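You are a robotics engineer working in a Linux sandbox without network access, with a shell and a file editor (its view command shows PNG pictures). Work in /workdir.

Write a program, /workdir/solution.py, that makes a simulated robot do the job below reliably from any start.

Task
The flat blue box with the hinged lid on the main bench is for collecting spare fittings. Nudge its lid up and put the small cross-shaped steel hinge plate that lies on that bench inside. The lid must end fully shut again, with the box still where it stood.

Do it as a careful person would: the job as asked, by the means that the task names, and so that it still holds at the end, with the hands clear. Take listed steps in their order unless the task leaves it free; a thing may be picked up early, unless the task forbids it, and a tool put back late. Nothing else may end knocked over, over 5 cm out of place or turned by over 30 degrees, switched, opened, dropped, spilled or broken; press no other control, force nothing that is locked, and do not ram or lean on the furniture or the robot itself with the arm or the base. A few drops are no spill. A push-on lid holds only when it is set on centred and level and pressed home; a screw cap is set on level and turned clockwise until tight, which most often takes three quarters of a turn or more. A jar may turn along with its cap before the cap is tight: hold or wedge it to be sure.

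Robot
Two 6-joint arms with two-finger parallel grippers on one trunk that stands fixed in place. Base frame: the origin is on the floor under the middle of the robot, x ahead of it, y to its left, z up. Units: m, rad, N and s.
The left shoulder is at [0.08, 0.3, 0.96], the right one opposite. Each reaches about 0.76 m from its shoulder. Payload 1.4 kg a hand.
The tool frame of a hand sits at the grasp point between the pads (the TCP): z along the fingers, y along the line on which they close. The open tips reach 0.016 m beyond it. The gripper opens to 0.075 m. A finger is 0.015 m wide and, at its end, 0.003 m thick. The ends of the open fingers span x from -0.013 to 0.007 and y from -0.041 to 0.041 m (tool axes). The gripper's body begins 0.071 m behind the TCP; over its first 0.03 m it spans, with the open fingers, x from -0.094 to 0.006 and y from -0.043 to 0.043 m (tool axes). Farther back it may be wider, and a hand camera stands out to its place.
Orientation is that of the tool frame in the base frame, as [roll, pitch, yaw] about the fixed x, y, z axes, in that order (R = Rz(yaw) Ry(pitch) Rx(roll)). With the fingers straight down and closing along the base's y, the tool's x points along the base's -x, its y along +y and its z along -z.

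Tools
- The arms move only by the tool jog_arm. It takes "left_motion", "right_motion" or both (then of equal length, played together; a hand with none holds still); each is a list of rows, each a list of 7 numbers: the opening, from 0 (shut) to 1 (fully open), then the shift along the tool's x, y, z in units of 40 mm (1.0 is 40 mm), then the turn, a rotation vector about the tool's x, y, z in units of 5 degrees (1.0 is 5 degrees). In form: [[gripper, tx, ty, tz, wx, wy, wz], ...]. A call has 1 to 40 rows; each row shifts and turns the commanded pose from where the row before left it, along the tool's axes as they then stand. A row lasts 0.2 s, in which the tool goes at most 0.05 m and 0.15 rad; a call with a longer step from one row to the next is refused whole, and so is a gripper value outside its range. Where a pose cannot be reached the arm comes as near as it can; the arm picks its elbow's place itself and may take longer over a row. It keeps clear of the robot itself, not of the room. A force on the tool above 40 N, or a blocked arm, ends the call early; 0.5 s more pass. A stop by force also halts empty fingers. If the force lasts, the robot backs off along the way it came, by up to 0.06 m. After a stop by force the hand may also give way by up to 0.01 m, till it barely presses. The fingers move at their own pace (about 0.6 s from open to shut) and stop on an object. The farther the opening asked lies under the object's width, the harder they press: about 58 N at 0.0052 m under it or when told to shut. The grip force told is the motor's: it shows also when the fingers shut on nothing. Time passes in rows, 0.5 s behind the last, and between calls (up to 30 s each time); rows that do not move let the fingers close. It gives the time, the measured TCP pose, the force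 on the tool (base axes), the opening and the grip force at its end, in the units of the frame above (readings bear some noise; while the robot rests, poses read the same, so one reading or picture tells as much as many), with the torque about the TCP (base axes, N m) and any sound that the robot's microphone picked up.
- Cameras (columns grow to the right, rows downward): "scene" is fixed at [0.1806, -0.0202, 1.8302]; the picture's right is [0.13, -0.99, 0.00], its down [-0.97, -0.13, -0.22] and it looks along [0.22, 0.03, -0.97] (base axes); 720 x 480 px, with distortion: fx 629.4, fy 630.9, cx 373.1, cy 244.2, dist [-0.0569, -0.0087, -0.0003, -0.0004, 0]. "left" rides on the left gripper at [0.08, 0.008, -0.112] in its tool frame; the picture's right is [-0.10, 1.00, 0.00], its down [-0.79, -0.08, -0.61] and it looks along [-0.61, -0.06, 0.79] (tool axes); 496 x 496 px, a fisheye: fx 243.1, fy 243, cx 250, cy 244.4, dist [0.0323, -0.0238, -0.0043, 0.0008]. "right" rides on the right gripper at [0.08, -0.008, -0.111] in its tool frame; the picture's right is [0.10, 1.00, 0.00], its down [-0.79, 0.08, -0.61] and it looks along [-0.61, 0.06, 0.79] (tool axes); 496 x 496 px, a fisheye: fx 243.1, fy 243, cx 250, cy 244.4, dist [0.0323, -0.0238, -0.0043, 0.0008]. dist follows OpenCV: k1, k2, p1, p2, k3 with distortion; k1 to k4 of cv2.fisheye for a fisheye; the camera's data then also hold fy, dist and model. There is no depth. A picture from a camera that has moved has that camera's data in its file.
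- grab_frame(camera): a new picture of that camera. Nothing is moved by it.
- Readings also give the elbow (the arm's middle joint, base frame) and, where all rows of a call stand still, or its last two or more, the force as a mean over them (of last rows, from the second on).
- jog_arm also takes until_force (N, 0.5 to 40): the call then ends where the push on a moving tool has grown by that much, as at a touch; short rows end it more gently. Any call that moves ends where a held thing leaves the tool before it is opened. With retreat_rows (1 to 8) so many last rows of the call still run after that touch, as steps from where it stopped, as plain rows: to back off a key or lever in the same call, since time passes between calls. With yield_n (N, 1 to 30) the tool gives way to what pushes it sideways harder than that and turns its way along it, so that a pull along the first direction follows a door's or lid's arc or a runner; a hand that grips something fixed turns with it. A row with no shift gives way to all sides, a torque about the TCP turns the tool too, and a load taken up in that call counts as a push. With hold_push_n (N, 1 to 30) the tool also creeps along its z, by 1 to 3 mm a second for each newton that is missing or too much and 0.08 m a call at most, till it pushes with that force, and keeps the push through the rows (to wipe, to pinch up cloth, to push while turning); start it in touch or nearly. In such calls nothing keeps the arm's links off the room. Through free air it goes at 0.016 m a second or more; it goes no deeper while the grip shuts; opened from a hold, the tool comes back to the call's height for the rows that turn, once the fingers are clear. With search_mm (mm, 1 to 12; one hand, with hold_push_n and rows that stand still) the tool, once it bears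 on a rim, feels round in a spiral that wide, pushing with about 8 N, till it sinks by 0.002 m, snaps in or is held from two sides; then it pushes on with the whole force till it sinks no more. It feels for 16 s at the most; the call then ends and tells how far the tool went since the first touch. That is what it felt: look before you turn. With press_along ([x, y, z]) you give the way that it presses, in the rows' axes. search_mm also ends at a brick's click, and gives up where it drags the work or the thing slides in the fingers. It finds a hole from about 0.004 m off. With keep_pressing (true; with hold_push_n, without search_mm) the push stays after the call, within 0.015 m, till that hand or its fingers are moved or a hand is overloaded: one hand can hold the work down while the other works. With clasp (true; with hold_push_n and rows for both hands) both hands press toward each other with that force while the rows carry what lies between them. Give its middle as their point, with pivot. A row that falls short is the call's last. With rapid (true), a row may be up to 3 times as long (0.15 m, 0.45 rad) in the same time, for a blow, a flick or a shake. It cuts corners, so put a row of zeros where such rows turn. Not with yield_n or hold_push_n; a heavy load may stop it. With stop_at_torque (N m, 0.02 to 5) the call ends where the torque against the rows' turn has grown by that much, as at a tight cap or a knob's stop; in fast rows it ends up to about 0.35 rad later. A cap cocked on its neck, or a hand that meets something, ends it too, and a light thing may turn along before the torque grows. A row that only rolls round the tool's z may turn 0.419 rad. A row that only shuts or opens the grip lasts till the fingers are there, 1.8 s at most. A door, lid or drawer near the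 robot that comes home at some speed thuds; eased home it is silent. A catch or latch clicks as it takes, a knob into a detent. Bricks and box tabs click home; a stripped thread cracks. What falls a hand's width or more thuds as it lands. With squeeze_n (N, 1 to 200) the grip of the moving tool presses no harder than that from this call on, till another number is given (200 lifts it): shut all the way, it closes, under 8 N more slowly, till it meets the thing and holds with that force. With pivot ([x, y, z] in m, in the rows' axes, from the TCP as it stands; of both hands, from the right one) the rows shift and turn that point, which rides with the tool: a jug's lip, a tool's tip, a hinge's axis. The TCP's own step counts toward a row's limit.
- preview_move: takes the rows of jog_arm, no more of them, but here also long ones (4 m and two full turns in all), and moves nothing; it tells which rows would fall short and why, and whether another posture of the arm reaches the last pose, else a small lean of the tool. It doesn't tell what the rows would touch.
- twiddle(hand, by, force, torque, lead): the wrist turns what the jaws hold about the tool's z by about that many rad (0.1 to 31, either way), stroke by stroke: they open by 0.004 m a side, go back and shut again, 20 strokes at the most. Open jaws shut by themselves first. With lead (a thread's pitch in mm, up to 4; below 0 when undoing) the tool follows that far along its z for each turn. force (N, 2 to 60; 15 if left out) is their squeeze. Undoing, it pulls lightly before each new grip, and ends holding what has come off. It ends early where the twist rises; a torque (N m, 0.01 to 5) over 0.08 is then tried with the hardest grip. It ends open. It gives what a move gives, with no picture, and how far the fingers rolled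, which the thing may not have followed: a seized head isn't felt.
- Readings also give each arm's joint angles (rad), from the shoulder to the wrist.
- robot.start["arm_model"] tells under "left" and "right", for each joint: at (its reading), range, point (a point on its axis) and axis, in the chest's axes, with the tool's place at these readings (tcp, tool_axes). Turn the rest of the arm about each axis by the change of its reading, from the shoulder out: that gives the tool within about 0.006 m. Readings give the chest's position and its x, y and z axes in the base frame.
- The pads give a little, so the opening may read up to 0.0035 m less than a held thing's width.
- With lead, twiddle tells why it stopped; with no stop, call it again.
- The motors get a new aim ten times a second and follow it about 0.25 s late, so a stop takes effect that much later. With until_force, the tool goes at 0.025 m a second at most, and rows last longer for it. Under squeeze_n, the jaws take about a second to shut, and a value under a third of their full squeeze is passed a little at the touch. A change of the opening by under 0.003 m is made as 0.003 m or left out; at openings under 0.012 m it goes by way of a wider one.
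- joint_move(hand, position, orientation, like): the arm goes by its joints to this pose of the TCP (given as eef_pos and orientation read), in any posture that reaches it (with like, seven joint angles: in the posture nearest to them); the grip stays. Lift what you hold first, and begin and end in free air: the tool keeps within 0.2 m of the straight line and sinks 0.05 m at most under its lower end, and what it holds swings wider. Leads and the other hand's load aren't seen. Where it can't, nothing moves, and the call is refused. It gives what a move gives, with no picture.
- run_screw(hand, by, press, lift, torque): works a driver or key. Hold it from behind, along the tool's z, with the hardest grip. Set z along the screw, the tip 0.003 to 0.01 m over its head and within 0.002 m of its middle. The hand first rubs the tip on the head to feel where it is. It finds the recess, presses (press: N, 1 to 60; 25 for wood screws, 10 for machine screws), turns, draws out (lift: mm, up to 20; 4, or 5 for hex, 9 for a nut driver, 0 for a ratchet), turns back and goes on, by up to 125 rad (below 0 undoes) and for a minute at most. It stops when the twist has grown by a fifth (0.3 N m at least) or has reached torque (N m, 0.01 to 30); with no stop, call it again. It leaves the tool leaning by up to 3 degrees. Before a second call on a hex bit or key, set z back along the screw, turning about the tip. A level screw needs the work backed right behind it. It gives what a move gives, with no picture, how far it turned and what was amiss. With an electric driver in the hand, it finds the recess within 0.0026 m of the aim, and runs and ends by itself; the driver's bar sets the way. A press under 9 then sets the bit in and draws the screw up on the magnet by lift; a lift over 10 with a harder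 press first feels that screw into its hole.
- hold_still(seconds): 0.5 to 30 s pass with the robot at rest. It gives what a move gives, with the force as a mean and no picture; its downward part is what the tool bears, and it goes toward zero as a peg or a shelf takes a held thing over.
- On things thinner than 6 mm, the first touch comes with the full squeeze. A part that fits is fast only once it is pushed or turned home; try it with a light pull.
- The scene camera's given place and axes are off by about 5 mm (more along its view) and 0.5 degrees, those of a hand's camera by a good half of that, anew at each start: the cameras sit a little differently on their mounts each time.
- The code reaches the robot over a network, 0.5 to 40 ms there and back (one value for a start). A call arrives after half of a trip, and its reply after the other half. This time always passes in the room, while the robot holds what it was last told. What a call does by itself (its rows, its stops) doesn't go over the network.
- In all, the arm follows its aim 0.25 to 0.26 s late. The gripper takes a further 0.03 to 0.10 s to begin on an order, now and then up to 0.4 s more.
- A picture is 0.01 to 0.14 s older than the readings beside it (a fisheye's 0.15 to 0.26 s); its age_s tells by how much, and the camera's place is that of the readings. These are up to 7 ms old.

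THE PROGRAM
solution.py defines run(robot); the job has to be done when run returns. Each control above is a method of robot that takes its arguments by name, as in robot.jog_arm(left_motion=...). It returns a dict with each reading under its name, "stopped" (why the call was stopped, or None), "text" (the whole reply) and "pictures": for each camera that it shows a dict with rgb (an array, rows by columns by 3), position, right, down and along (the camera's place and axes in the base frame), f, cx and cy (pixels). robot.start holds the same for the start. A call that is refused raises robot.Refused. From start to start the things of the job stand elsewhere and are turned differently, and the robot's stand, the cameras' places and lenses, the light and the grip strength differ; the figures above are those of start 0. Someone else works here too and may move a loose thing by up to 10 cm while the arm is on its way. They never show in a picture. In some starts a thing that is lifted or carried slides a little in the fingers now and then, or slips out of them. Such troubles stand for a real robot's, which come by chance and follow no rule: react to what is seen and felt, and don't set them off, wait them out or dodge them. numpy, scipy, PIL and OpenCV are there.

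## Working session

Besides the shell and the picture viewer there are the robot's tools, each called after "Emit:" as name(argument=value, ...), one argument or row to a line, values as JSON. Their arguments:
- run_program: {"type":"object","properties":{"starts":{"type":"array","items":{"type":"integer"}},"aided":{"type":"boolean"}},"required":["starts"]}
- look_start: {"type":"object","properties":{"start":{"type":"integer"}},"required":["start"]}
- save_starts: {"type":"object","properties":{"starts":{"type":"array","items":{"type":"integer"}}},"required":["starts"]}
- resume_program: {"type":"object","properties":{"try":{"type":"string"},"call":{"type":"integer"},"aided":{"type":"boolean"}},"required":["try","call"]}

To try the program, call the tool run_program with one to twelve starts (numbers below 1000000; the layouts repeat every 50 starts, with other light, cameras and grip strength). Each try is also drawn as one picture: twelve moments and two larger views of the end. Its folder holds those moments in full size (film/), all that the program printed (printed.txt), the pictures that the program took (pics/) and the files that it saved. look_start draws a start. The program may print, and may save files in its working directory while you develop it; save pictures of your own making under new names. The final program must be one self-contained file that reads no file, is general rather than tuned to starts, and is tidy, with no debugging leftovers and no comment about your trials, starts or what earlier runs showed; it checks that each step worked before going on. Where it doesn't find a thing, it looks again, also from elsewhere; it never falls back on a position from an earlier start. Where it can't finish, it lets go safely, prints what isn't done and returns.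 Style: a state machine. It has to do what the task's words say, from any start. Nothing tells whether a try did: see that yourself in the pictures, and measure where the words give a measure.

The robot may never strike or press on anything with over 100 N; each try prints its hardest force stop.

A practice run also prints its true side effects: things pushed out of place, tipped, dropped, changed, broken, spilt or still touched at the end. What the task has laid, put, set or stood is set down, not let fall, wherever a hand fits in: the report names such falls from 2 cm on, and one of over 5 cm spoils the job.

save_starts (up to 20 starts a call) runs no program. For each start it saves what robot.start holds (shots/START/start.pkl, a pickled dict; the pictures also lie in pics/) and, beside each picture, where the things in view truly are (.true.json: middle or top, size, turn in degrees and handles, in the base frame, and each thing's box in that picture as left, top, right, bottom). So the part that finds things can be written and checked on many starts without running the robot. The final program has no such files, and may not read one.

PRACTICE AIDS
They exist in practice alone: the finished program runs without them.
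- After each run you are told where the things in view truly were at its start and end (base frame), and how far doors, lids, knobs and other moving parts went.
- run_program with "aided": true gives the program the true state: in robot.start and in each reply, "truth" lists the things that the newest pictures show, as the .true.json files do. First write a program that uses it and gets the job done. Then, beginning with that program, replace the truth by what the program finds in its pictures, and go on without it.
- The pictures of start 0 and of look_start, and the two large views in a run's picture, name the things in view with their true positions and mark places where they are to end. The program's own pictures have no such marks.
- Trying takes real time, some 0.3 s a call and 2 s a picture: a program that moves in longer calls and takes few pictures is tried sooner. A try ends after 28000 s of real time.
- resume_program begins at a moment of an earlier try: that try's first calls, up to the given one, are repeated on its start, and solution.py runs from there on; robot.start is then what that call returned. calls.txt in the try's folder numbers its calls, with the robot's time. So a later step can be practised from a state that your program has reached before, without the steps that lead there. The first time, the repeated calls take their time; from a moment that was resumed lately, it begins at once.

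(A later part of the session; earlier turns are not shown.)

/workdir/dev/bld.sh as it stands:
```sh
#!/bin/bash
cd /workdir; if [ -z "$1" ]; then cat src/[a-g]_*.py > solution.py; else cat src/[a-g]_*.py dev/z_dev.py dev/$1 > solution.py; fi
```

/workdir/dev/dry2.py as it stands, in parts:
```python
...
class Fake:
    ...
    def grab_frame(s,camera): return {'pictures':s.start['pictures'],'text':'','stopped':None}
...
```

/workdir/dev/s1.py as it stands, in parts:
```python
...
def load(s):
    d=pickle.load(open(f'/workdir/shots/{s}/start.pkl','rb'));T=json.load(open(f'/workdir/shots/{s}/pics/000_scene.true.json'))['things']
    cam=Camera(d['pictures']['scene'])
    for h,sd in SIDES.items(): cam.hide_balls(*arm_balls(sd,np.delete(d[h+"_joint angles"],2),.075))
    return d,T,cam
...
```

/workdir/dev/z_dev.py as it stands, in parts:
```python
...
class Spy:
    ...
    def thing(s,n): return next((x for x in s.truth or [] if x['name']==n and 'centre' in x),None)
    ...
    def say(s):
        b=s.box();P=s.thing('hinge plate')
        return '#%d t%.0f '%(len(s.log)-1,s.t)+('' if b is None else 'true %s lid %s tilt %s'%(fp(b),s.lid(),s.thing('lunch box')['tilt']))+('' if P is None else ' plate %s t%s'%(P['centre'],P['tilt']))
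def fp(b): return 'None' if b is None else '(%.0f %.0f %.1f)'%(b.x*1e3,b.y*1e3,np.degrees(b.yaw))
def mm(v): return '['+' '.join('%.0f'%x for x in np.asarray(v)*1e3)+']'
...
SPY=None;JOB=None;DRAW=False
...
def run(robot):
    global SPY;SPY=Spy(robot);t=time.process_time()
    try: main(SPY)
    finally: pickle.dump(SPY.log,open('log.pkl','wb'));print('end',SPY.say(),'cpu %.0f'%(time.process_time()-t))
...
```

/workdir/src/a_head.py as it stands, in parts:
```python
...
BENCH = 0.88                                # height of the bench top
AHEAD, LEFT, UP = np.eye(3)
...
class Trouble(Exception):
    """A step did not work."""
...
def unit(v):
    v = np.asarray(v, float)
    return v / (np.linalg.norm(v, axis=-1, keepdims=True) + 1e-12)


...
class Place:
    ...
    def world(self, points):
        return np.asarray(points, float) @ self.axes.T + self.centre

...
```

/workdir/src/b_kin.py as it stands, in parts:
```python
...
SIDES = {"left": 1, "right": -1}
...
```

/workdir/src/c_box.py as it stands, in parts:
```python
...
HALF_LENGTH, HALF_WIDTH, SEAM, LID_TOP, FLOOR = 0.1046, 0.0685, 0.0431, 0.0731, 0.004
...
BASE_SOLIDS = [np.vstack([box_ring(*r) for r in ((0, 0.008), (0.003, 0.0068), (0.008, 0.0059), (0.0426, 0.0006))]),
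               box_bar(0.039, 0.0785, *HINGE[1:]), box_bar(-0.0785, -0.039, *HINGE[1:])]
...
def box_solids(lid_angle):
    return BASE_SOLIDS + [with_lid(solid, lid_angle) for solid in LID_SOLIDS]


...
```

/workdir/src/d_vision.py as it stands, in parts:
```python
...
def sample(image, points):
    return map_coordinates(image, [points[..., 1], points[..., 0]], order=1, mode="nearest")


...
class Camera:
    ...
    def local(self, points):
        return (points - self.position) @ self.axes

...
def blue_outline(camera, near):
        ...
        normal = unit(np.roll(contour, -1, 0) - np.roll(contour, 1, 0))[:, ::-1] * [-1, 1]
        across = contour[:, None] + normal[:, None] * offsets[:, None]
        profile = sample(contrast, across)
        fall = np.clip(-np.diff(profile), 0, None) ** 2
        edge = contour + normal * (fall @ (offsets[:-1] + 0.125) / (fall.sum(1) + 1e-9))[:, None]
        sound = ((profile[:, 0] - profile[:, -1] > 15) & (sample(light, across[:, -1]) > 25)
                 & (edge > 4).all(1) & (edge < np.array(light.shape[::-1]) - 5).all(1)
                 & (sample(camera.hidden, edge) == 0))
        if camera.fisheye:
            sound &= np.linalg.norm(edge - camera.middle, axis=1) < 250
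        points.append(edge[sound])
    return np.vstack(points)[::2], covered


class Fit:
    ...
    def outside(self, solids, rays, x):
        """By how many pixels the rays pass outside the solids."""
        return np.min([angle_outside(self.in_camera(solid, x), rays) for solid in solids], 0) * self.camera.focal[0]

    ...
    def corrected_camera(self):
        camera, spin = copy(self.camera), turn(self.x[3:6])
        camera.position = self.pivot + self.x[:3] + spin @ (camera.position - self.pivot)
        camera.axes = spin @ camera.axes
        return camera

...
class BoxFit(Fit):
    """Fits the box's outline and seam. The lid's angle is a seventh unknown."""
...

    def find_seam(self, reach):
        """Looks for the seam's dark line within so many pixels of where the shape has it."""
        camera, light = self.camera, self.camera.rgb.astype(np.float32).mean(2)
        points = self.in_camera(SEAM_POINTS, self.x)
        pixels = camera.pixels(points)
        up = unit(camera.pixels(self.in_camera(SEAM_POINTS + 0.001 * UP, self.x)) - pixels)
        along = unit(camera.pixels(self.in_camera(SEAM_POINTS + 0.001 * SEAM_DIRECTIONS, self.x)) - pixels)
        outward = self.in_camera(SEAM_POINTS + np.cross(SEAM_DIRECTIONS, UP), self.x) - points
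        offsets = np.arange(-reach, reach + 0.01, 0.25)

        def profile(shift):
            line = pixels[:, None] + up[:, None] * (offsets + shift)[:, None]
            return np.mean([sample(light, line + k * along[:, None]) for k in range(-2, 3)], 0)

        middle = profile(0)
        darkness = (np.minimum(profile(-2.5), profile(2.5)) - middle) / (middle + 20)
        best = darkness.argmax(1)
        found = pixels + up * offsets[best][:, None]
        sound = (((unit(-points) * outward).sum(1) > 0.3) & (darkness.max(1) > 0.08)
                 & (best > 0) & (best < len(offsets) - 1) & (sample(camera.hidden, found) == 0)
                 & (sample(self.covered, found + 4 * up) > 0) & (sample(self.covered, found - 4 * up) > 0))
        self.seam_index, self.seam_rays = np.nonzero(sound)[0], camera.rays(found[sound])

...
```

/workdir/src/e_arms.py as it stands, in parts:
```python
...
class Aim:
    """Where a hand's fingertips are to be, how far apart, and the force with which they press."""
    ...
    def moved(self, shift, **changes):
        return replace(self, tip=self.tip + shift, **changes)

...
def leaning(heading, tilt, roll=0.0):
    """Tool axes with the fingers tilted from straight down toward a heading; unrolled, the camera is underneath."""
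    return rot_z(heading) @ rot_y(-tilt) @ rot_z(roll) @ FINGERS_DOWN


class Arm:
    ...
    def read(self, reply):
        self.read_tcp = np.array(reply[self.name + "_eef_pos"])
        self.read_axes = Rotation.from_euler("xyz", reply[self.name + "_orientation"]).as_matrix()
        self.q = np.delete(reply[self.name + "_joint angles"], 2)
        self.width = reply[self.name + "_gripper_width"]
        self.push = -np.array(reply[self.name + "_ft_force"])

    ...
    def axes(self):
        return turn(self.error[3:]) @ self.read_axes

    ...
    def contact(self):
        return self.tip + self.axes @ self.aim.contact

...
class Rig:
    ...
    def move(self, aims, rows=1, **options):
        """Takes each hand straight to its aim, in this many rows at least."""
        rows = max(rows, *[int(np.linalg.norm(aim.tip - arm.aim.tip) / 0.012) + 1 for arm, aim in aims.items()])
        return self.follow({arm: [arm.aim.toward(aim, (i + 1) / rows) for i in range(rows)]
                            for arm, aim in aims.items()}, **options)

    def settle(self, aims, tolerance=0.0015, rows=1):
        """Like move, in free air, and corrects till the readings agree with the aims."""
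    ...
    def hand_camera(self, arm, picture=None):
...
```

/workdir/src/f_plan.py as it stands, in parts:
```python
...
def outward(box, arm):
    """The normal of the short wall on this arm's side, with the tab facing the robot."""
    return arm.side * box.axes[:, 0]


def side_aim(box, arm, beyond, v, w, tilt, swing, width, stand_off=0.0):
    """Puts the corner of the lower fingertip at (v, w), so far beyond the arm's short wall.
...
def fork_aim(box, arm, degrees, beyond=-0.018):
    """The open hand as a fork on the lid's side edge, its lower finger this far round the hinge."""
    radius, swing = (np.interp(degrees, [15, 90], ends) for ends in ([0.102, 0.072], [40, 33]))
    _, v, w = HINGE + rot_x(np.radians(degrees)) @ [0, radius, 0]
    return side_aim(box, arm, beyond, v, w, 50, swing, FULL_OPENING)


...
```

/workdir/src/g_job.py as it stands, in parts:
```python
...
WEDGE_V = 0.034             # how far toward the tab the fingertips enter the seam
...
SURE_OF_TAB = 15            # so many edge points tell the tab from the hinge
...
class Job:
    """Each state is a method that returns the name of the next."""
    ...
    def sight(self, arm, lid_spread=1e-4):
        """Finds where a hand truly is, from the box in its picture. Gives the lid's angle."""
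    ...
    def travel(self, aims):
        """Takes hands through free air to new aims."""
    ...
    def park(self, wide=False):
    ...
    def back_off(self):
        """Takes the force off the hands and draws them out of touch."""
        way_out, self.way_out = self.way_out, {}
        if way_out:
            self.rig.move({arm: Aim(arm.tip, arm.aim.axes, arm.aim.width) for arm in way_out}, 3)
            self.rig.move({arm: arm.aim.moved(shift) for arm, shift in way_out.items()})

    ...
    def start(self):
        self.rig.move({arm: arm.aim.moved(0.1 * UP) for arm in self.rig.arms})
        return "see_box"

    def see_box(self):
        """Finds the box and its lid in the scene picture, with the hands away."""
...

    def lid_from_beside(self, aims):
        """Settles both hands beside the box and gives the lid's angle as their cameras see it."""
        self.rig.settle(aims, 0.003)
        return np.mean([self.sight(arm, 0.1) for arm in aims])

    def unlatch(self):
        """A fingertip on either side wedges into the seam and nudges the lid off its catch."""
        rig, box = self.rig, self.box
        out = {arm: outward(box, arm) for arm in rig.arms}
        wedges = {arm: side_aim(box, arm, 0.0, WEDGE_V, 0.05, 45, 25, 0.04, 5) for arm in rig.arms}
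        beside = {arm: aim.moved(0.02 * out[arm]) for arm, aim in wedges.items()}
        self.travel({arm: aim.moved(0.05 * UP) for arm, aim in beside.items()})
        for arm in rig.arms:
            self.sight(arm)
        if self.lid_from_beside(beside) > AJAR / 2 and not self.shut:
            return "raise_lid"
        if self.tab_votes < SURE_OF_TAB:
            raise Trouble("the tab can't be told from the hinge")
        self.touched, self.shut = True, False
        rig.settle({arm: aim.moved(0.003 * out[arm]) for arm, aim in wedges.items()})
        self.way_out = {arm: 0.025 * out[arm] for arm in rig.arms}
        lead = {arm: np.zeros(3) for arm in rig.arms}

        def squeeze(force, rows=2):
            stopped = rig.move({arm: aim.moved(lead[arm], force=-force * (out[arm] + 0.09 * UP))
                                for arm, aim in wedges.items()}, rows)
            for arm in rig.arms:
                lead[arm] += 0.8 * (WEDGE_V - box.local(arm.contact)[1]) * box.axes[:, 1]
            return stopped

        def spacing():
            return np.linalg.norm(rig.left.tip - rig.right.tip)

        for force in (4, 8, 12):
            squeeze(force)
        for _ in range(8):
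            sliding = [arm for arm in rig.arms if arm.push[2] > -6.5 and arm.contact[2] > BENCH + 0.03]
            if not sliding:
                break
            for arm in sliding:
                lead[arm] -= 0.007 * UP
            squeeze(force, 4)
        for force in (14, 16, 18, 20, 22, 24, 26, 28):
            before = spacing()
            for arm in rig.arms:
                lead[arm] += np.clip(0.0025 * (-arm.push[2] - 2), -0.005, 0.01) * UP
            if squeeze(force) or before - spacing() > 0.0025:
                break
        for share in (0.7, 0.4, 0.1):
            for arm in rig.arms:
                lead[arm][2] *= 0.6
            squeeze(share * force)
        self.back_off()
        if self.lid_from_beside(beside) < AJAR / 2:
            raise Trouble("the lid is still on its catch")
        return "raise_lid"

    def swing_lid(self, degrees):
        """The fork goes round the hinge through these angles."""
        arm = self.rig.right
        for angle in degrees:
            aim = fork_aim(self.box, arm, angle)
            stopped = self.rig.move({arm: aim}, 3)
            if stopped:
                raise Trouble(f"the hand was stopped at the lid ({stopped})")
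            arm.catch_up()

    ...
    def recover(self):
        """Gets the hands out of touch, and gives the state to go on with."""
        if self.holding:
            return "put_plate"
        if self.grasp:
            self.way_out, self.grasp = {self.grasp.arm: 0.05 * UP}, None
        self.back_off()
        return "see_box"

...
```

```bash
cd /workdir; head -120 runs/060_start72/printed.txt | cut -c1-200
```

```text
see_box -> see_plate seen (537 -54 82.6) lid 0 votes 26 #3 t4  plate [0.598, 0.165, 0.884] t0
see_plate -> draw_plate plate (602 172 -2.0) #3 t4  plate [0.598, 0.165, 0.884] t0
  platefit 5 [-4 12 0] [4 18 5] [ 0.2  5.5 -4.1] match 0.92 doubt [14 12 15]
  platefit 9 [-65 -51 5] [-54 -60 4] [-0.3  2.4  1.8] match 0.95 doubt [18 13 16]
TROUBLE in draw_plate the plate is no longer where it was #9 t13 true (536 -60 83.1) lid -0.0 tilt 0 plate [0.646, 0.235, 0.884] t0
draw_plate: the plate is no longer where it was
see_box -> see_plate seen (537 -54 82.7) lid 0 votes 52 #11 t18  plate [0.646, 0.235, 0.884] t0
see_plate -> bring_box plate (648 243 -2.0) #11 t18  plate [0.646, 0.235, 0.884] t0
  sight 13 left [3 10 -3] [1.2 1.7 0.5] 
  sight 14 right [2 5 1] [-3.4 -1.6  4.1] 
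bring_box -> see_box #29 t39 true (540 -1 -267.1) lid -0.0 tilt 0 plate [0.646, 0.235, 0.884] t0
see_box -> see_plate seen (541 5 93.1) lid 0 votes 79 #31 t44  plate [0.646, 0.235, 0.884] t0
see_plate -> unlatch plate (648 243 -4.0) #31 t44  plate [0.646, 0.235, 0.884] t0
  sight 33 left [4 11 -4] [ 0.3  1.6 -0. ] 
  sight 34 right [-2 7 0] [-2.2 -4.3  3.2] 
  sight 40 left [5 8 -9] [ 0.7 -1.1 -0. ] lid -3.1 / -0.0
  sight 41 right [-4 10 -7] [-2.1 -8.6  3.5] lid -4.4 / -0.0
     46 (540 -1 -267.1) -0.0 | [104 36 48] p[-4 -1 0] w40 | [-100 35 51] p[4 -2 -1] w40
     47 (540 -1 -267.1) -0.0 | [102 36 49] p[-8 -3 -2] w40 | [-99 34 52] p[7 -6 -2] w40
     48 (540 -1 -267.1) -0.0 | [101 34 50] p[-13 1 -3] w40 | [-97 33 53] p[13 -2 -2] w40
     49 (540 -1 -267.1) -0.0 | [101 32 49] p[-12 -1 -4] w40 | [-98 32 52] p[13 3 -4] w40
     50 (540 -1 -267.1) -0.0 | [102 31 43] p[-13 -1 -6] w40 | [-98 32 47] p[13 1 -4] w40
     51 (540 0 -267.1) 0.0 | [103 31 37] p[-13 1 -5] w40 | [-99 32 40] p[13 0 -4] w40
     52 (540 -1 -267.1) 0.1 | [102 28 37] p[-13 2 -6] w40 | [-100 32 35] p[14 0 -4] w40
     53 (540 -1 -267.1) 0.1 | [102 27 36] p[-13 3 -6] w39 | [-100 28 35] p[13 1 -7] w40
     54 (540 -1 -267.1) 0.1 | [102 30 36] p[-14 3 -8] w39 | [-100 31 35] p[14 4 -6] w40
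     55 (540 -1 -267.1) 0.1 | [102 39 37] p[-16 3 -5] w39 | [-99 40 35] p[15 -2 -2] w40
     56 (540 -1 -267.1) 0.1 | [101 42 37] p[-18 -2 -3] w40 | [-99 41 35] p[16 -6 -5] w40
     57 (540 -1 -267.1) 0.1 | [100 41 38] p[-20 -5 -2] w40 | [-98 39 36] p[19 -7 -2] w40
     58 (540 -1 -267.1) 0.5 | [99 35 38] p[-22 -4 -4] w40 | [-97 35 36] p[20 -8 -1] w40
     59 (540 0 -266.6) 0.8 | [99 36 38] p[-25 -2 -4] w40 | [-96 34 37] p[24 -4 -4] w40
     60 (540 0 -266.0) 0.8 | [98 38 39] p[-26 -3 -2] w40 | [-95 34 37] p[26 -1 -2] w40
     61 (540 0 -266.0) 0.8 | [98 38 39] p[-28 -7 -4] w40 | [-94 35 37] p[27 -7 -2] w40
     62 (540 0 -266.0) 0.8 | [97 38 39] p[-30 -6 -2] w40 | [-94 35 37] p[30 -2 -3] w39
!! 63 stopped in row 2 (right hand): the arm was blocked (hand on something outside); the commanded pose i []
     63 (541 0 -266.0) -0.0 | [106 33 35] p[-2 1 -1] w40 | [-103 27 34] p[2 1 0] w40
     64 (571 -1 -270.0) 0.0 | [97 33 31] p[-12 -5 0] w40 | [-95 48 25] p[10 1 2] w40
     65 (573 -2 -270.6) -0.0 | [97 29 37] p[-2 5 1] w40 | [-96 32 48] p[2 -6 -1] w40
  sight 70 left [-39 3 -13] [ 0.6 -2.   3.3] lid -4.2 / -0.0
  sight 71 right [-32 9 -12] [-1.9 -9.9  6.6] lid -5.7 / -0.0
TROUBLE in unlatch the lid is still on its catch #71 t82 true (573 -2 -270.6) lid -0.0 tilt 0 plate [0.646, 0.235, 0.884] t0
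unlatch: the lid is still on its catch
see_box -> see_plate seen (575 4 89.4) lid 0 votes 79 #73 t87  plate [0.646, 0.235, 0.884] t0
see_plate -> bring_box plate (648 243 -2.0) #73 t87  plate [0.646, 0.235, 0.884] t0
TROUBLE in bring_box the left arm can't reach #73 t87  plate [0.646, 0.235, 0.884] t0
bring_box: the left arm can't reach
see_box -> see_plate seen (575 4 89.5) lid 0 votes 79 #74 t87  plate [0.646, 0.235, 0.884] t0
see_plate -> bring_box plate (648 243 -2.0) #74 t87  plate [0.646, 0.235, 0.884] t0
TROUBLE in bring_box the left arm can't reach #74 t87  plate [0.646, 0.235, 0.884] t0
bring_box: the left arm can't reach
see_box -> see_plate seen (575 4 89.5) lid 0 votes 79 #75 t87  plate [0.646, 0.235, 0.884] t0
see_plate -> bring_box plate (648 243 -2.0) #75 t87  plate [0.646, 0.235, 0.884] t0
TROUBLE in bring_box the left arm can't reach #75 t87  plate [0.646, 0.235, 0.884] t0
bring_box: the left arm can't reach
see_box -> see_plate seen (575 4 89.5) lid 0 votes 79 #76 t87  plate [0.646, 0.235, 0.884] t0
see_plate -> bring_box plate (648 243 -2.0) #76 t87  plate [0.646, 0.235, 0.884] t0
TROUBLE in bring_box the left arm can't reach #76 t87  plate [0.646, 0.235, 0.884] t0
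bring_box: the left arm can't reach
see_box -> see_plate seen (575 4 89.5) lid 0 votes 79 #77 t87  plate [0.646, 0.235, 0.884] t0
see_plate -> bring_box plate (648 243 -2.0) #77 t87  plate [0.646, 0.235, 0.884] t0
TROUBLE in bring_box the left arm can't reach #77 t87  plate [0.646, 0.235, 0.884] t0
bring_box: the left arm can't reach
see_box -> see_plate seen (575 4 89.5) lid 0 votes 79 #78 t87  plate [0.646, 0.235, 0.884] t0
see_plate -> bring_box plate (648 243 -2.0) #78 t87  plate [0.646, 0.235, 0.884] t0
TROUBLE in bring_box the left arm can't reach #78 t87  plate [0.646, 0.235, 0.884] t0
bring_box: the left arm can't reach
see_box -> see_plate seen (575 4 89.5) lid 0 votes 79 #79 t87  plate [0.646, 0.235, 0.884] t0
see_plate -> bring_box plate (648 243 -2.0) #79 t87  plate [0.646, 0.235, 0.884] t0
TROUBLE in bring_box the left arm can't reach #79 t87  plate [0.646, 0.235, 0.884] t0
bring_box: the left arm can't reach
see_box -> see_plate seen (575 4 89.4) lid 0 votes 79 #80 t87  plate [0.646, 0.235, 0.884] t0
see_plate -> bring_box plate (648 243 -2.0) #80 t87  plate [0.646, 0.235, 0.884] t0
TROUBLE in bring_box the left arm can't reach #80 t87  plate [0.646, 0.235, 0.884] t0
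bring_box: the left arm can't reach
see_box -> see_plate seen (575 4 89.4) lid 0 votes 79 #81 t87  plate [0.646, 0.235, 0.884] t0
see_plate -> bring_box plate (648 243 -2.0) #81 t87  plate [0.646, 0.235, 0.884] t0
TROUBLE in bring_box the left arm can't reach #81 t87  plate [0.646, 0.235, 0.884] t0
bring_box: the left arm can't reach
see_box -> see_plate seen (575 4 89.4) lid 0 votes 79 #82 t87  plate [0.646, 0.235, 0.884] t0
see_plate -> bring_box plate (648 243 -2.0) #82 t87  plate [0.646, 0.235, 0.884] t0
TROUBLE in bring_box the left arm can't reach #82 t87  plate [0.646, 0.235, 0.884] t0
bring_box: the left arm can't reach
see_box -> see_plate seen (575 4 89.4) lid 0 votes 79 #83 t87  plate [0.646, 0.235, 0.884] t0
see_plate -> bring_box plate (648 243 -2.0) #83 t87  plate [0.646, 0.235, 0.884] t0
TROUBLE in bring_box the left arm can't reach #83 t87  plate [0.646, 0.235, 0.884] t0
bring_box: the left arm can't reach
see_box -> see_plate seen (575 4 89.4) lid 0 votes 79 #84 t87  plate [0.646, 0.235, 0.884] t0
see_plate -> bring_box plate (648 243 -4.0) #84 t87  plate [0.646, 0.235, 0.884] t0
TROUBLE in bring_box the left arm can't reach #84 t87  plate [0.646, 0.235, 0.884] t0
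bring_box: the left arm can't reach
see_box -> see_plate seen (575 4 89.4) lid 0 votes 79 #85 t87  plate [0.646, 0.235, 0.884] t0
see_plate -> bring_box plate (648 243 -2.0) #85 t87  plate [0.646, 0.235, 0.884] t0
TROUBLE in bring_box the left arm can't reach #85 t87  plate [0.646, 0.235, 0.884] t0
bring_box: the left arm can't reach
see_box -> see_plate seen (575 4 89.5) lid 0 votes 79 #86 t87  plate [0.646, 0.235, 0.884] t0
see_plate -> bring_box plate (648 243 -4.0) #86 t87  plate [0.646, 0.235, 0.884] t0
see_box -> press_lid seen (575 4 89.5) lid 0 votes 79 #87 t87  plate [0.646, 0.235, 0.884] t0
TROUBLE in press_lid the left arm can't reach #87 t87  plate [0.646, 0.235, 0.884] t0
press_lid: the left arm can't reach
see_box -> press_lid seen (575 4 89.4) lid 0 votes 79 #88 t87  plate [0.646, 0.235, 0.884] t0
TROUBLE in press_lid the left arm can't reach #88 t87  plate [0.646, 0.235, 0.884] t0
press_lid: the left arm can't reach
see_box -> press_lid seen (575 4 89.5) lid 0 votes 79 #89 t87  plate [0.646, 0.235, 0.884] t0
TROUBLE in press_lid the left arm can't reach #89 t87  plate [0.646, 0.235, 0.884] t0
press_lid: the left arm can't reach
see_box -> press_lid seen (575 4 89.5) lid 0 votes 79 #90 t87  plate [0.646, 0.235, 0.884] t0
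TROUBLE in press_lid the left arm can't reach #90 t87  plate [0.646, 0.235, 0.884] t0
press_lid: the left arm can't reach
see_box -> return_box seen (575 4 89.4) lid 0 votes 79 #91 t87  plate [0.646, 0.235, 0.884] t0
TROUBLE in return_box the left arm can't reach #91 t87  plate [0.646, 0.235, 0.884] t0
return_box: the left arm can't reach
see_box -> return_box seen (575 4 89.5) lid 0 votes 79 #92 t87  plate [0.646, 0.235, 0.884] t0
TROUBLE in return_box the left arm can't reach #92 t87  plate [0.646, 0.235, 0.884] t0
return_box: the left arm can't reach
see_box -> return_box seen (575 4 89.4) lid 0 votes 79 #93 t87  plate [0.646, 0.235, 0.884] t0
TROUBLE in return_box the left arm can't reach #93 t87  plate [0.646, 0.235, 0.884] t0
return_box: the left arm can't reach
see_box -> return_box seen (575 4 89.5) lid 0 votes 79 #94 t87  plate [0.646, 0.235, 0.884] t0
TROUBLE in return_box the left arm can't reach #94 t87  plate [0.646, 0.235, 0.884] t0
return_box: the left arm can't reach
```

```bash
cd /workdir; ls -d runs/*start72* runs/*start322* ; cat dev/e35.py | cut -c1-260; d=$(ls -d runs/05[0-6]*start72 | tail -1); echo $d; cut -c1-220 $d/printed.txt | tail -32
```

```text
runs/056_start322
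runs/056_start72
runs/058_start72
runs/059_start72
runs/060_start72
def run(robot):
    h=F(robot);n=h.Rb[:,1];u=h.Rb[:,0];L,Rt='left','right';HS=(L,Rt)
    for a in HS:
        if h.mount[a] is None: h.mount[a]=np.zeros(3)
    try:
        for a in HS: h.shift(a,UP*.11)
        M={L:u*np.sign(u[1]),Rt:-u*np.sign(u[1])};t=n*np.sign(n[0]);P={};C={};off={}
        for a in HS:
            R=steep(M[a],t,GAM,BETA);y=R[:,1]*np.sign(R[2,1])*SIDE;R=rotv(np.cross(y,M[a])*np.radians(STAND))@R;y=R[:,1]*np.sign(R[2,1])*SIDE
            C[a]=h.W(0,V,.050)+M[a]*.1045;A=C[a]-R[:,0]*.005+y*(GAP/2+.0015);P[a]=(A,R);off[a]=R.T@(C[a]-A)
            h.travel(a,A+M[a]*.02+UP*.05,R,GAP/.075);h.look(a);h.goal[a]=(A+M[a]*.02,R);h.settle([a],tol=.003);h.look(a)
        h.goal={a:(P[a][0]+M[a]*.003,P[a][1]) for a in HS};h.settle(HS);side={a:0. for a in HS};dn={a:0. for a in HS}
        def corner(a): p,R=h.true(a);return h.Rb.T@(p+R@(TIP+off[a])-h.c)
        def load(N):
            for a in HS:
                h.goal[a]=(P[a][0]+n*side[a]-UP*dn[a],P[a][1]);f=-M[a]*N-UP*.09*N;h.wr[a]=np.r_[f,np.cross(C[a]-P[a][0],f)]
        def steer():
            for a in HS: side[a]+=.8*(V-corner(a)[1])
        def show(tag):
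            c,Rb=boxpose(h.last['truth']);print(tag,len(h.log)-1,'lid',*h.lidnow(),(h.Rb.T@(c-h.c)*1e3).round()[:2],'%.0f'%np.degrees(np.arctan2(*(h.Rb.T@Rb[:,0])[1::-1])),*['| %.0f %.0f %.0f F %.0f %.0f %.0f lag %.0f'%(*corner(a)*1e3,*(h.Rb.T@h.last[a+'_ft_fo
        for N in(4,8,12):
            load(N);o=h.send(n=2);steer()
        tr={a:[] for a in HS};last=12
        for k in range(7):
            for a in HS:
                tr[a].append('%.0f/%.0f'%(corner(a)[2]*1e3,h.last[a+'_ft_force'][2]))
            todo=[a for a in HS if h.last[a+'_ft_force'][2]<6.5 and corner(a)[2]>.03]
            if not todo or h.lidnow()[0]>1: break
            for a in todo: dn[a]+=.007
            load(N);o=h.send(n=4);steer()
        print(*[' '.join(tr[a])+' |' for a in HS]);show('down')
        if PEEK: h.peek(L);h.peek(Rt)
        for N in(14,16,18,20,22,24,26,28):
            if h.lidnow()[0]>1 or o['stopped']: break
            load(N);o=h.send(n=2);steer();last=N
        if last>12: show('N%d'%last)
        for k in(.7,.4,.1,0):
            for a in HS: dn[a]=.006+(dn[a]-.006)*.6
            load(last*k);h.send(n=2)
        h.goal={a:(P[a][0]+M[a]*.03,P[a][1]) for a in HS};h.send(n=3)
    finally: h.save()
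GAM,BETA,GAP,SIDE,STAND,V,PEEK=45,25,.04,1,5,.032,False
runs/056_start72
60/3 59/3 57/4 52/6 44/4 44/6 43/7 | 51/2 48/4 44/3 42/6 41/6 41/8 41/7 |
down 27 lid 0.1 0 [-1. -0.] 1 | 103 26 43 F 13 -2 7 lag 63 | -104 28 41 F -14 -4 7 lag 59
N24 33 lid 2.9 0 [-1. -0.] 1 | 97 36 46 F 25 6 7 lag 102 | -100 33 43 F -25 -0 7 lag 88
```

```bash
cd /workdir; python3 -c "
import cv2,numpy as np
a=[cv2.imread('runs/060_start72/fit%03d.png'%i)[0:560,130:860] for i in (40,41)]
cv2.imwrite('dev/c.png',np.hstack(a))"
```

```text
(no output)
```

View /workdir/dev/c.png

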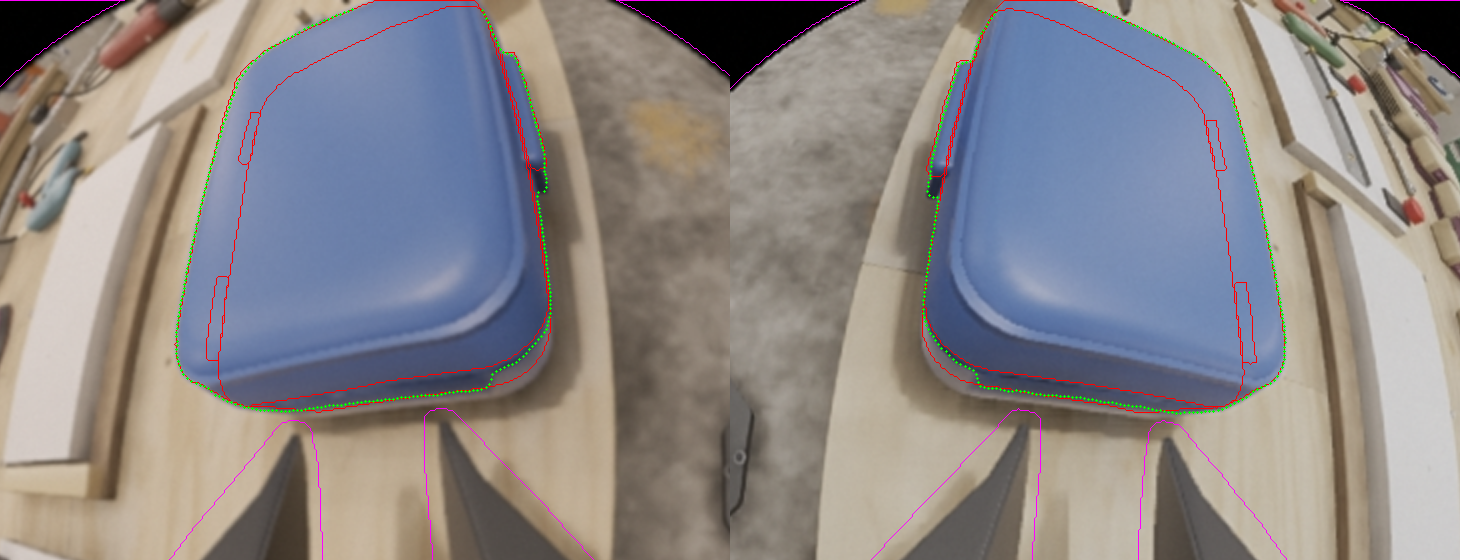

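```bash
cd /workdir; python3 -c "
import cv2,numpy as np,pickle
L=pickle.load(open('runs/060_start72/log.pkl','rb'))
out=[]
for i,h in((33,'left'),(40,'left'),(41,'right')):
    rgb=L[i][2]['pictures'][h]['rgb'];c=rgb[(150 if i>35 else 100):(220 if i>35 else 170),140:360]
    s=cv2.GaussianBlur(c.astype(np.float32),(0,0),.6);b=np.log((s[...,2]+6)/(s[...,0]+6))
    a=cv2.resize(c[...,::-1],None,fx=4,fy=4,interpolation=cv2.INTER_CUBIC)
    bb=cv2.applyColorMap(cv2.resize(np.clip((b+.6)*190,0,255).astype(np.uint8),None,fx=4,fy=4,interpolation=cv2.INTER_CUBIC),cv2.COLORMAP_TURBO)
    out.append(np.hstack([a,bb]))
    if i==40:
        for col in (90,130,170): print(col,(s[35:65,col,2]-s[35:65,col,0]).round().astype(int))
cv2.imwrite('dev/c.png',np.vstack(out))"
```

```text
90 [ 39  39  37  35  34  32  31  30  27  26  26  27  29  30  27  22  15   7
  -3 -12 -20 -26 -29 -32 -34 -34 -35 -36 -36 -37]
130 [ 34  33  31  30  29  30  32  32  30  28  24  19  12   4  -3 -11 -18 -22
 -25 -27 -28 -30 -31 -31 -31 -33 -37 -41 -44 -45]
170 [ 23  17  13  10   9   7   4   0  -3  -8 -12 -17 -21 -25 -27 -29 -31 -31
 -32 -32 -33 -33 -35 -37 -39 -41 -42 -42 -41 -41]
```

View /workdir/dev/c.png

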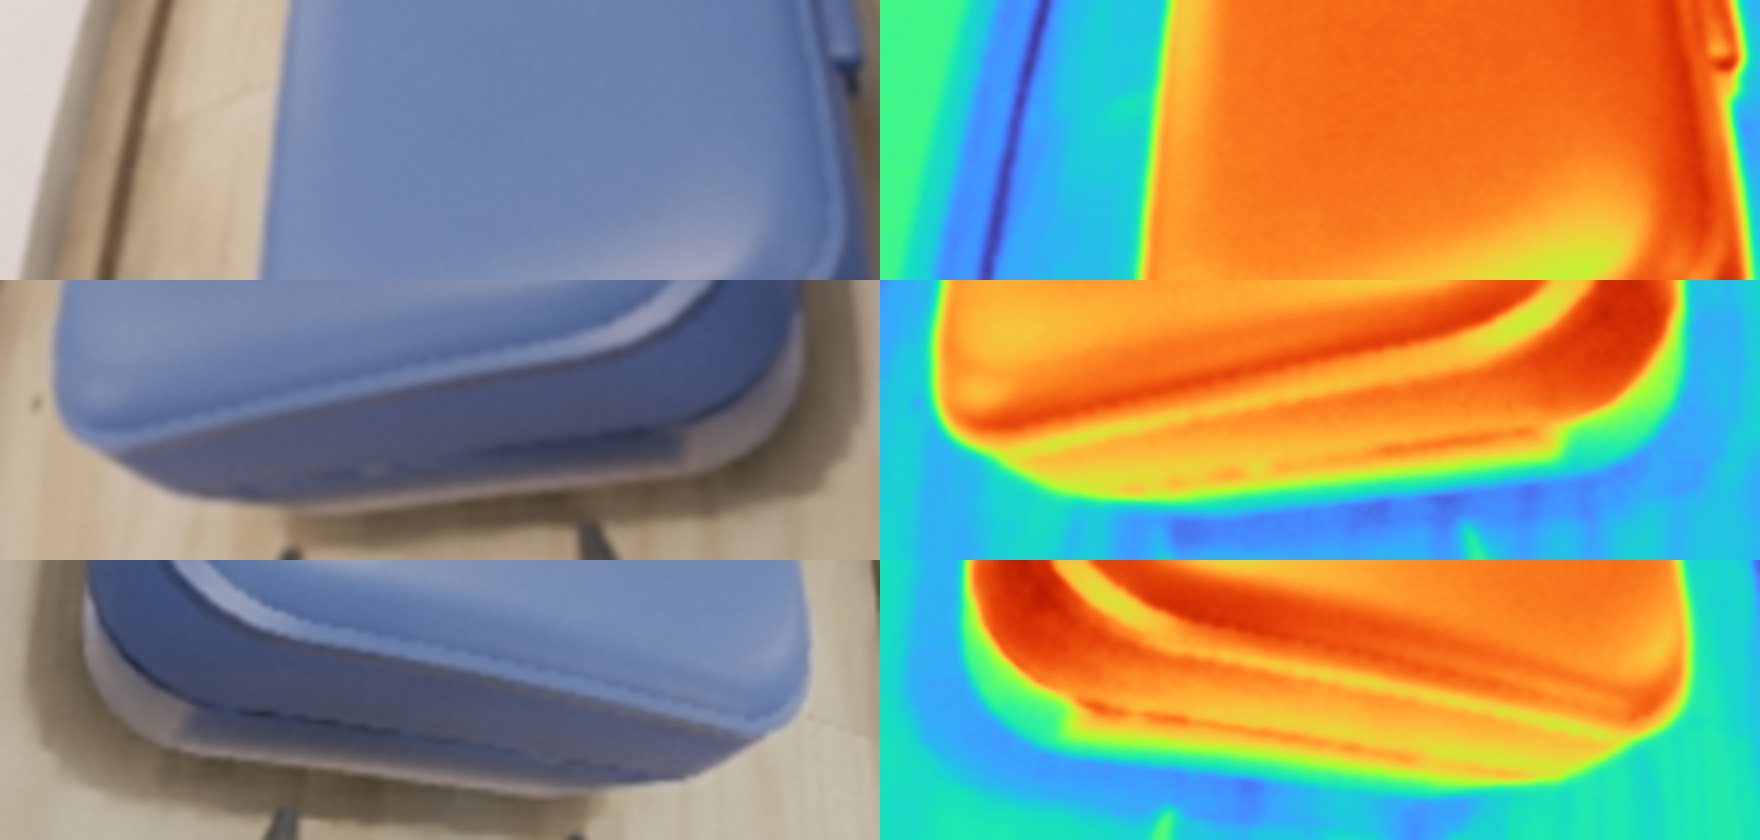

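```bash
cd /workdir; python3 - <<'E'
p='src/d_vision.py';s=open(p).read()
s=s.replace('''        if camera.fisheye:
            self.find_seam(6)
''','''        if camera.fisheye:
            self.drop_grazed_edges()
            self.find_seam(6)
''')
s=s.replace('''    def find_seam(self, reach):''','''    def drop_grazed_edges(self):
        """A wall that is seen at a grazing angle mirrors the bench, and its foot can't be made out."""
        camera, rays = self.corrected_camera(), self.edge_rays
        ways = rays @ camera.axes.T @ self.thing.axes
        eye = self.thing.local(camera.position)
        foot = eye - ways * (eye[2] / np.minimum(ways[:, 2:], -0.01))
        core = np.array([HALF_LENGTH - 0.024, HALF_WIDTH - 0.024, 0])
        facing = -((unit(foot - np.clip(foot, -core, core)) - 0.12 * UP) * ways).sum(1)
        on_base = self.outside(BASE_SOLIDS[:1], rays, self.x) < np.minimum(
            self.outside(box_solids(self.x[6])[len(BASE_SOLIDS):], rays, self.x) + 2, 8)
        near_foot = (abs(foot) < core + 0.045).all(1)
        self.edge_rays = rays[~(on_base & near_foot & (facing < 0.45))]

    def find_seam(self, reach):''')
s=s.replace('''                 & (sample(self.covered, found + 4 * up) > 0) & (sample(self.covered, found - 4 * up) > 0))''','''                 & (sample(self.covered, found + 4 * up) > 0))''')
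s=s.replace("(unit(-points) * outward).sum(1) > 0.3)","(unit(-points) * outward).sum(1) > 0.2)")
open(p,'w').write(s)
E
cat > dev/x3.py <<'E'
DRAW=True
def main(robot):
    job=Job(robot);rig=job.rig;job.start();job.see_box();box=job.box;print(fp(box),SPY.say())
    out={a:outward(box,a) for a in rig.arms}
    W={a:side_aim(box,a,0,WEDGE_V,.05,45,25,.04,5) for a in rig.arms}
    first=True
    for d,h in((.14,0),(.11,-.02),(.08,0),(.05,0),(.02,0),(.004,0),(.02,.05),(.11,-.02)):
        A={a:W[a].moved(d*out[a]+h*UP) for a in W}
        if first: job.travel(A);first=False
        else: rig.settle(A,.003)
        for a in W:
            cam=rig.hand_camera(a);r=''
            for sp in(1e-4,.1):
                f=BoxFit(cam,a.read_tcp,box,np.r_[a.error,0],[.012]*3+[.07]*3+[sp])
                r+='| %s %s lid %.1f d%s m%d/%d s%d '%(mm(f.x[:3]),np.degrees(f.x[3:6]).round(1),np.degrees(f.x[6]),mm(f.doubt[:3]*10),f.matches,len(f.edge_rays),len(f.seam_rays))
                if sp<.01: e=f.x[:6]
            a.error=e;print(d,h,a.name[0],len(SPY.log)-1,r)
E
cat >> dev/z_dev.py <<'E'
def resume_fix(robot):
    "a resumed run has no start pictures"
    if 'left' not in robot.start.get('pictures',{}):
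        robot.start=dict(robot.start);P={}
        for h in SIDES: P[h]=robot.grab_frame(camera=h)['pictures'][h]
        robot.start['pictures']=P
E
sed -i 's/    try: main(SPY)/    resume_fix(SPY)\n    try: main(SPY)/' dev/z_dev.py; dev/bld.sh x3.py; sed -n 28,36p runs/060_start72/calls.txt | cut -c1-100
```

```text
28 37.7 s jog_arm
29 38.9 s jog_arm
30 43.8 s jog_arm
31 43.8 s grab_frame
32 49.3 s jog_arm
33 49.3 s grab_frame
34 49.5 s grab_frame
35 51.2 s jog_arm
36 51.9 s jog_arm
```

Emit:
resume_program(
  try="060_start72",
  call=32,
  aided=true,
)

```text
start 72: the program ran to its end; ended at 85 s after 42 calls; force stops 0; side effects: lunch box was pushed out of place; picture: runs/061_start72/film.png
truly, at the start (base frame, m): hinge plate middle [0.598, 0.165, 0.884], turned 180.0 degrees; round knob middle [0.635, -0.258, 0.892], turned 90.0 degrees; lunch box middle [0.536, -0.06, 0.901], turned -97.0 degrees; lunch box lid middle [0.533, -0.06, 0.947], turned to -0.0 degrees (shut 0.0, open 105.0); filled trim board middle [0.8, -0.35, 0.889], turned -88.0 degrees; freshly glued block middle [0.51, 0.69, 0.905], turned -88.0 degrees; freshly glued block middle [0.57, 0.69, 0.905], turned -90.0 degrees; dark pine sample middle [0.675, 0.64, 0.89], turned -87.0 degrees; mitred return piece middle [0.77, -0.55, 0.889], turned -90.0 degrees
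truly, at the end (base frame, m): hinge plate middle [0.646, 0.235, 0.884], turned 176.0 degrees; round knob middle [0.635, -0.258, 0.892], turned 90.0 degrees; lunch box lid middle [0.537, -0.001, 0.947], turned to -0.0 degrees (shut 0.0, open 105.0); lunch box middle [0.54, -0.001, 0.902], turned -87.0 degrees; filled trim board middle [0.8, -0.35, 0.889], turned -88.0 degrees; middle runner screw middle [0.84, 0.35, 0.91], slid to 0.0 (shut 0.0, open 0.014); marked drawer front middle [0.84, -0.03, 0.901], turned -90.0 degrees; mitred return piece middle [0.77, -0.55, 0.889], turned -90.0 degrees; left runner screw middle [0.84, 0.46, 0.91], slid to 0.0 (shut 0.0, open 0.014); dark pine sample middle [0.675, 0.64, 0.89], turned -87.0 degrees
truly, parts that move: lunch box lid turns from 0 (shut) to 105 (open) degrees: -0 at the start, -0 to -0 on the way, -0 at the end; middle runner screw slides from 0 (shut) to 14 (open) mm: 0 at the start, 0 to 0 on the way, 0 at the end; left runner screw slides from 0 (shut) to 14 (open) mm: 0 at the start, 0 to 0 on the way, 0 at the end
(541 5 93.0) #5 t56  plate [0.646, 0.235, 0.884] t0
0.14 0 l 7 | [4 7 -3] [0.1 0.9 1. ] lid -0.0 d[38 29 23] m102/87 s15 | [3 5 -3] [0.5 0.7 1.3] lid -2.8 d[36 37 23] m103/88 s15 
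0.14 0 r 8 | [-1 7 -3] [-1.6 -3.6  3.7] lid -0.0 d[34 24 18] m117/97 s21 | [0 7 -3] [-1.6 -3.1  4. ] lid -2.7 d[31 18 17] m120/99 s21 
0.11 -0.02 l 13 | [5 6 -5] [-0.   1.6  0.7] lid -0.0 d[24 16 14] m125/107 s18 | [4 6 -5] [-0.   1.7  0.7] lid -1.2 d[25 21 14] m125/109 s19 
0.11 -0.02 r 14 | [-1 7 -2] [-1.8 -3.6  3.5] lid -0.0 d[25 17 14] m123/105 s19 | [-0 7 -2] [-1.7 -2.8  4. ] lid -3.9 d[24 9 14] m128/109 s20 
0.08 0 l 18 | [4 7 -5] [0.2 1.9 0.6] lid -0.0 d[22 6 15] m122/116 s8 | [3 7 -5] [0.3 2.2 0.7] lid -2.3 d[21 6 16] m121/116 s9 
0.08 0 r 19 | [-3 10 -0] [-2.1 -3.7  3.5] lid -0.0 d[19 6 12] m114/97 s19 | [-5 11 0] [-2.5 -3.7  3.1] lid -2.9 d[21 6 12] m114/100 s18 
0.05 0 l 22 | [4 7 -4] [0.6 2.1 0.9] lid 0.0 d[14 5 11] m125/121 s4 | [4 7 -3] [0.6 2.7 1. ] lid 0.1 d[14 5 13] m123/121 s4 
0.05 0 r 23 | [-4 9 1] [-2.7 -3.9  2.6] lid 0.0 d[13 4 10] m133/121 s12 | [-4 9 2] [-2.7 -3.5  2.5] lid -0.6 d[13 5 11] m132/122 s13 
0.02 0 l 26 | [4 5 -5] [0.8 1.7 0.5] lid 0.0 d[8 4 8] m164/159 s5 | [4 5 -4] [0.7 2.4 0.5] lid 0.7 d[9 4 11] m163/160 s5 
0.02 0 r 27 | [-3 9 1] [-2.7 -4.2  2.6] lid 0.0 d[8 4 9] m164/160 s8 | [-3 8 2] [-2.6 -3.4  2.7] lid 1.0 d[8 4 10] m165/161 s9 
0.004 0 l 29 | [5 9 -5] [0.8 1.7 0.7] lid 0.0 d[7 4 8] m177/176 s2 | [5 9 -4] [0.7 2.3 0.7] lid 0.7 d[9 4 15] m177/177 s2 
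0.004 0 r 30 | [-4 9 0] [-2.6 -4.4  2.5] lid 0.0 d[7 3 8] m188/186 s7 | [-3 8 2] [-2.4 -2.9  2.7] lid 1.7 d[8 4 12] m189/187 s7 
0.02 0.05 l 33 | [4 5 -6] [0.8 1.6 0.4] lid 0.0 d[10 9 12] m166/166 s0 | [5 5 -4] [0.8 2.7 0.4] lid 1.1 d[30 9 34] m166/165 s1 
0.02 0.05 r 34 | [-4 11 1] [-2.5 -4.4  2.9] lid 0.0 d[11 7 12] m169/166 s3 | [-3 11 2] [-2.4 -3.6  2.9] lid 0.9 d[18 7 20] m168/165 s3 
0.11 -0.02 l 41 | [4 5 -5] [-0.3  2.   0.1] lid -0.0 d[24 15 14] m124/106 s18 | [5 5 -5] [-0.4  2.4 -0.2] lid -1.3 d[25 14 14] m125/108 s18 
0.11 -0.02 r 42 | [-1 9 -1] [-1.6 -3.8  3.5] lid -0.0 d[25 10 14] m126/107 s19 | [-1 9 -1] [-1.6 -3.6  3.6] lid -1.5 d[24 10 14] m127/109 s19 
end #42 t85 true (540 -1 -267.1) lid -0.0 tilt 0 plate [0.646, 0.235, 0.884] t0 cpu 7
```

```bash
cd /workdir; python3 - <<'E'
p='src/g_job.py';s=open(p).read()
a=s.index("    def lid_from_beside");b=s.index("    def swing_lid")
s=s[:a]+'''    def unlatch(self):
        """A fingertip on either side wedges into the seam and nudges the lid off its catch."""
        rig, box = self.rig, self.box
        out = {arm: outward(box, arm) for arm in rig.arms}
        wedges = {arm: side_aim(box, arm, 0.0, WEDGE_V, 0.052, 45, 25, 0.04, 8) for arm in rig.arms}
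        self.travel({arm: aim.moved(0.06 * out[arm]) for arm, aim in wedges.items()})
        for arm in rig.arms:
            self.sight(arm)
        rig.settle({arm: aim.moved(0.015 * out[arm]) for arm, aim in wedges.items()}, 0.003)
        for arm in rig.arms:
            self.sight(arm)
        if self.tab_votes < SURE_OF_TAB:
            raise Trouble("the tab can't be told from the hinge")
        self.touched, self.shut = True, False
        rig.settle({arm: aim.moved(0.003 * out[arm]) for arm, aim in wedges.items()})
        self.way_out = {arm: 0.025 * out[arm] for arm in rig.arms}
        lead = {arm: np.zeros(3) for arm in rig.arms}

        def squeeze(force, rows=2):
            if rig.move({arm: aim.moved(lead[arm], force=-force * (out[arm] + 0.09 * UP))
                         for arm, aim in wedges.items()}, rows):
                raise Trouble("the hands were stopped at the seam")
            for arm in rig.arms:
                lead[arm] += 0.8 * (WEDGE_V - box.local(arm.contact)[1]) * box.axes[:, 1]

        def spacing():
            return np.linalg.norm(rig.left.tip - rig.right.tip)

        for force in (4, 8, 12):
            squeeze(force)
        for _ in range(8):
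            sliding = [arm for arm in rig.arms if arm.push[2] > -6.5 and arm.contact[2] > BENCH + 0.035]
            if not sliding:
                break
            for arm in sliding:
                lead[arm] -= 0.007 * UP
            squeeze(force, 4)
        for force in (14, 16, 18, 20, 22, 24, 26, 28):
            before = spacing()
            for arm in rig.arms:
                lead[arm] += np.clip(0.0025 * (-arm.push[2] - 2), -0.005, 0.01) * UP
            squeeze(force)
            if before - spacing() > 0.0025:
                break
        for share in (0.7, 0.4, 0.1):
            for arm in rig.arms:
                lead[arm][2] *= 0.6
            squeeze(share * force)
        self.back_off()
        return "see_box"

'''+s[b:]
s=s.replace('''        """Gets the hands out of touch, and gives the state to go on with."""
''','''        """Gets the hands out of touch, and gives the state to go on with."""
''')
open(p,'w').write(s)
E
python3 - <<'E'
s=open('/workdir/dev/x2.py').read()
open('/workdir/dev/x4.py','w').write(s+'''
DRAW=False
def views(job):
    rig=job.rig;box=job.box;a=rig.right;o=outward(box,a);W=side_aim(box,a,0,WEDGE_V,.05,45,25,.04,5)
    A=[fork_aim(box,a,3,.11),fork_aim(box,a,3,.05),Aim(box.world([-.13,.05,.10]),leaning(1.2,.9),.04),Aim(box.world([-.11,.10,.09]),leaning(.9,.9),.04)]
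    for x in A:
        job.travel({a:x});rig.settle({a:x},.004);job.sight(a)
    job.park()
def main(robot):
    job=Job(robot);job.state='unlatch';job.start();job.see_box();job.tab_votes=99
    views(job)
    job.unlatch();job.see_box();views(job)
''')
E
dev/bld.sh x4.py
```

```text
(no output)
```

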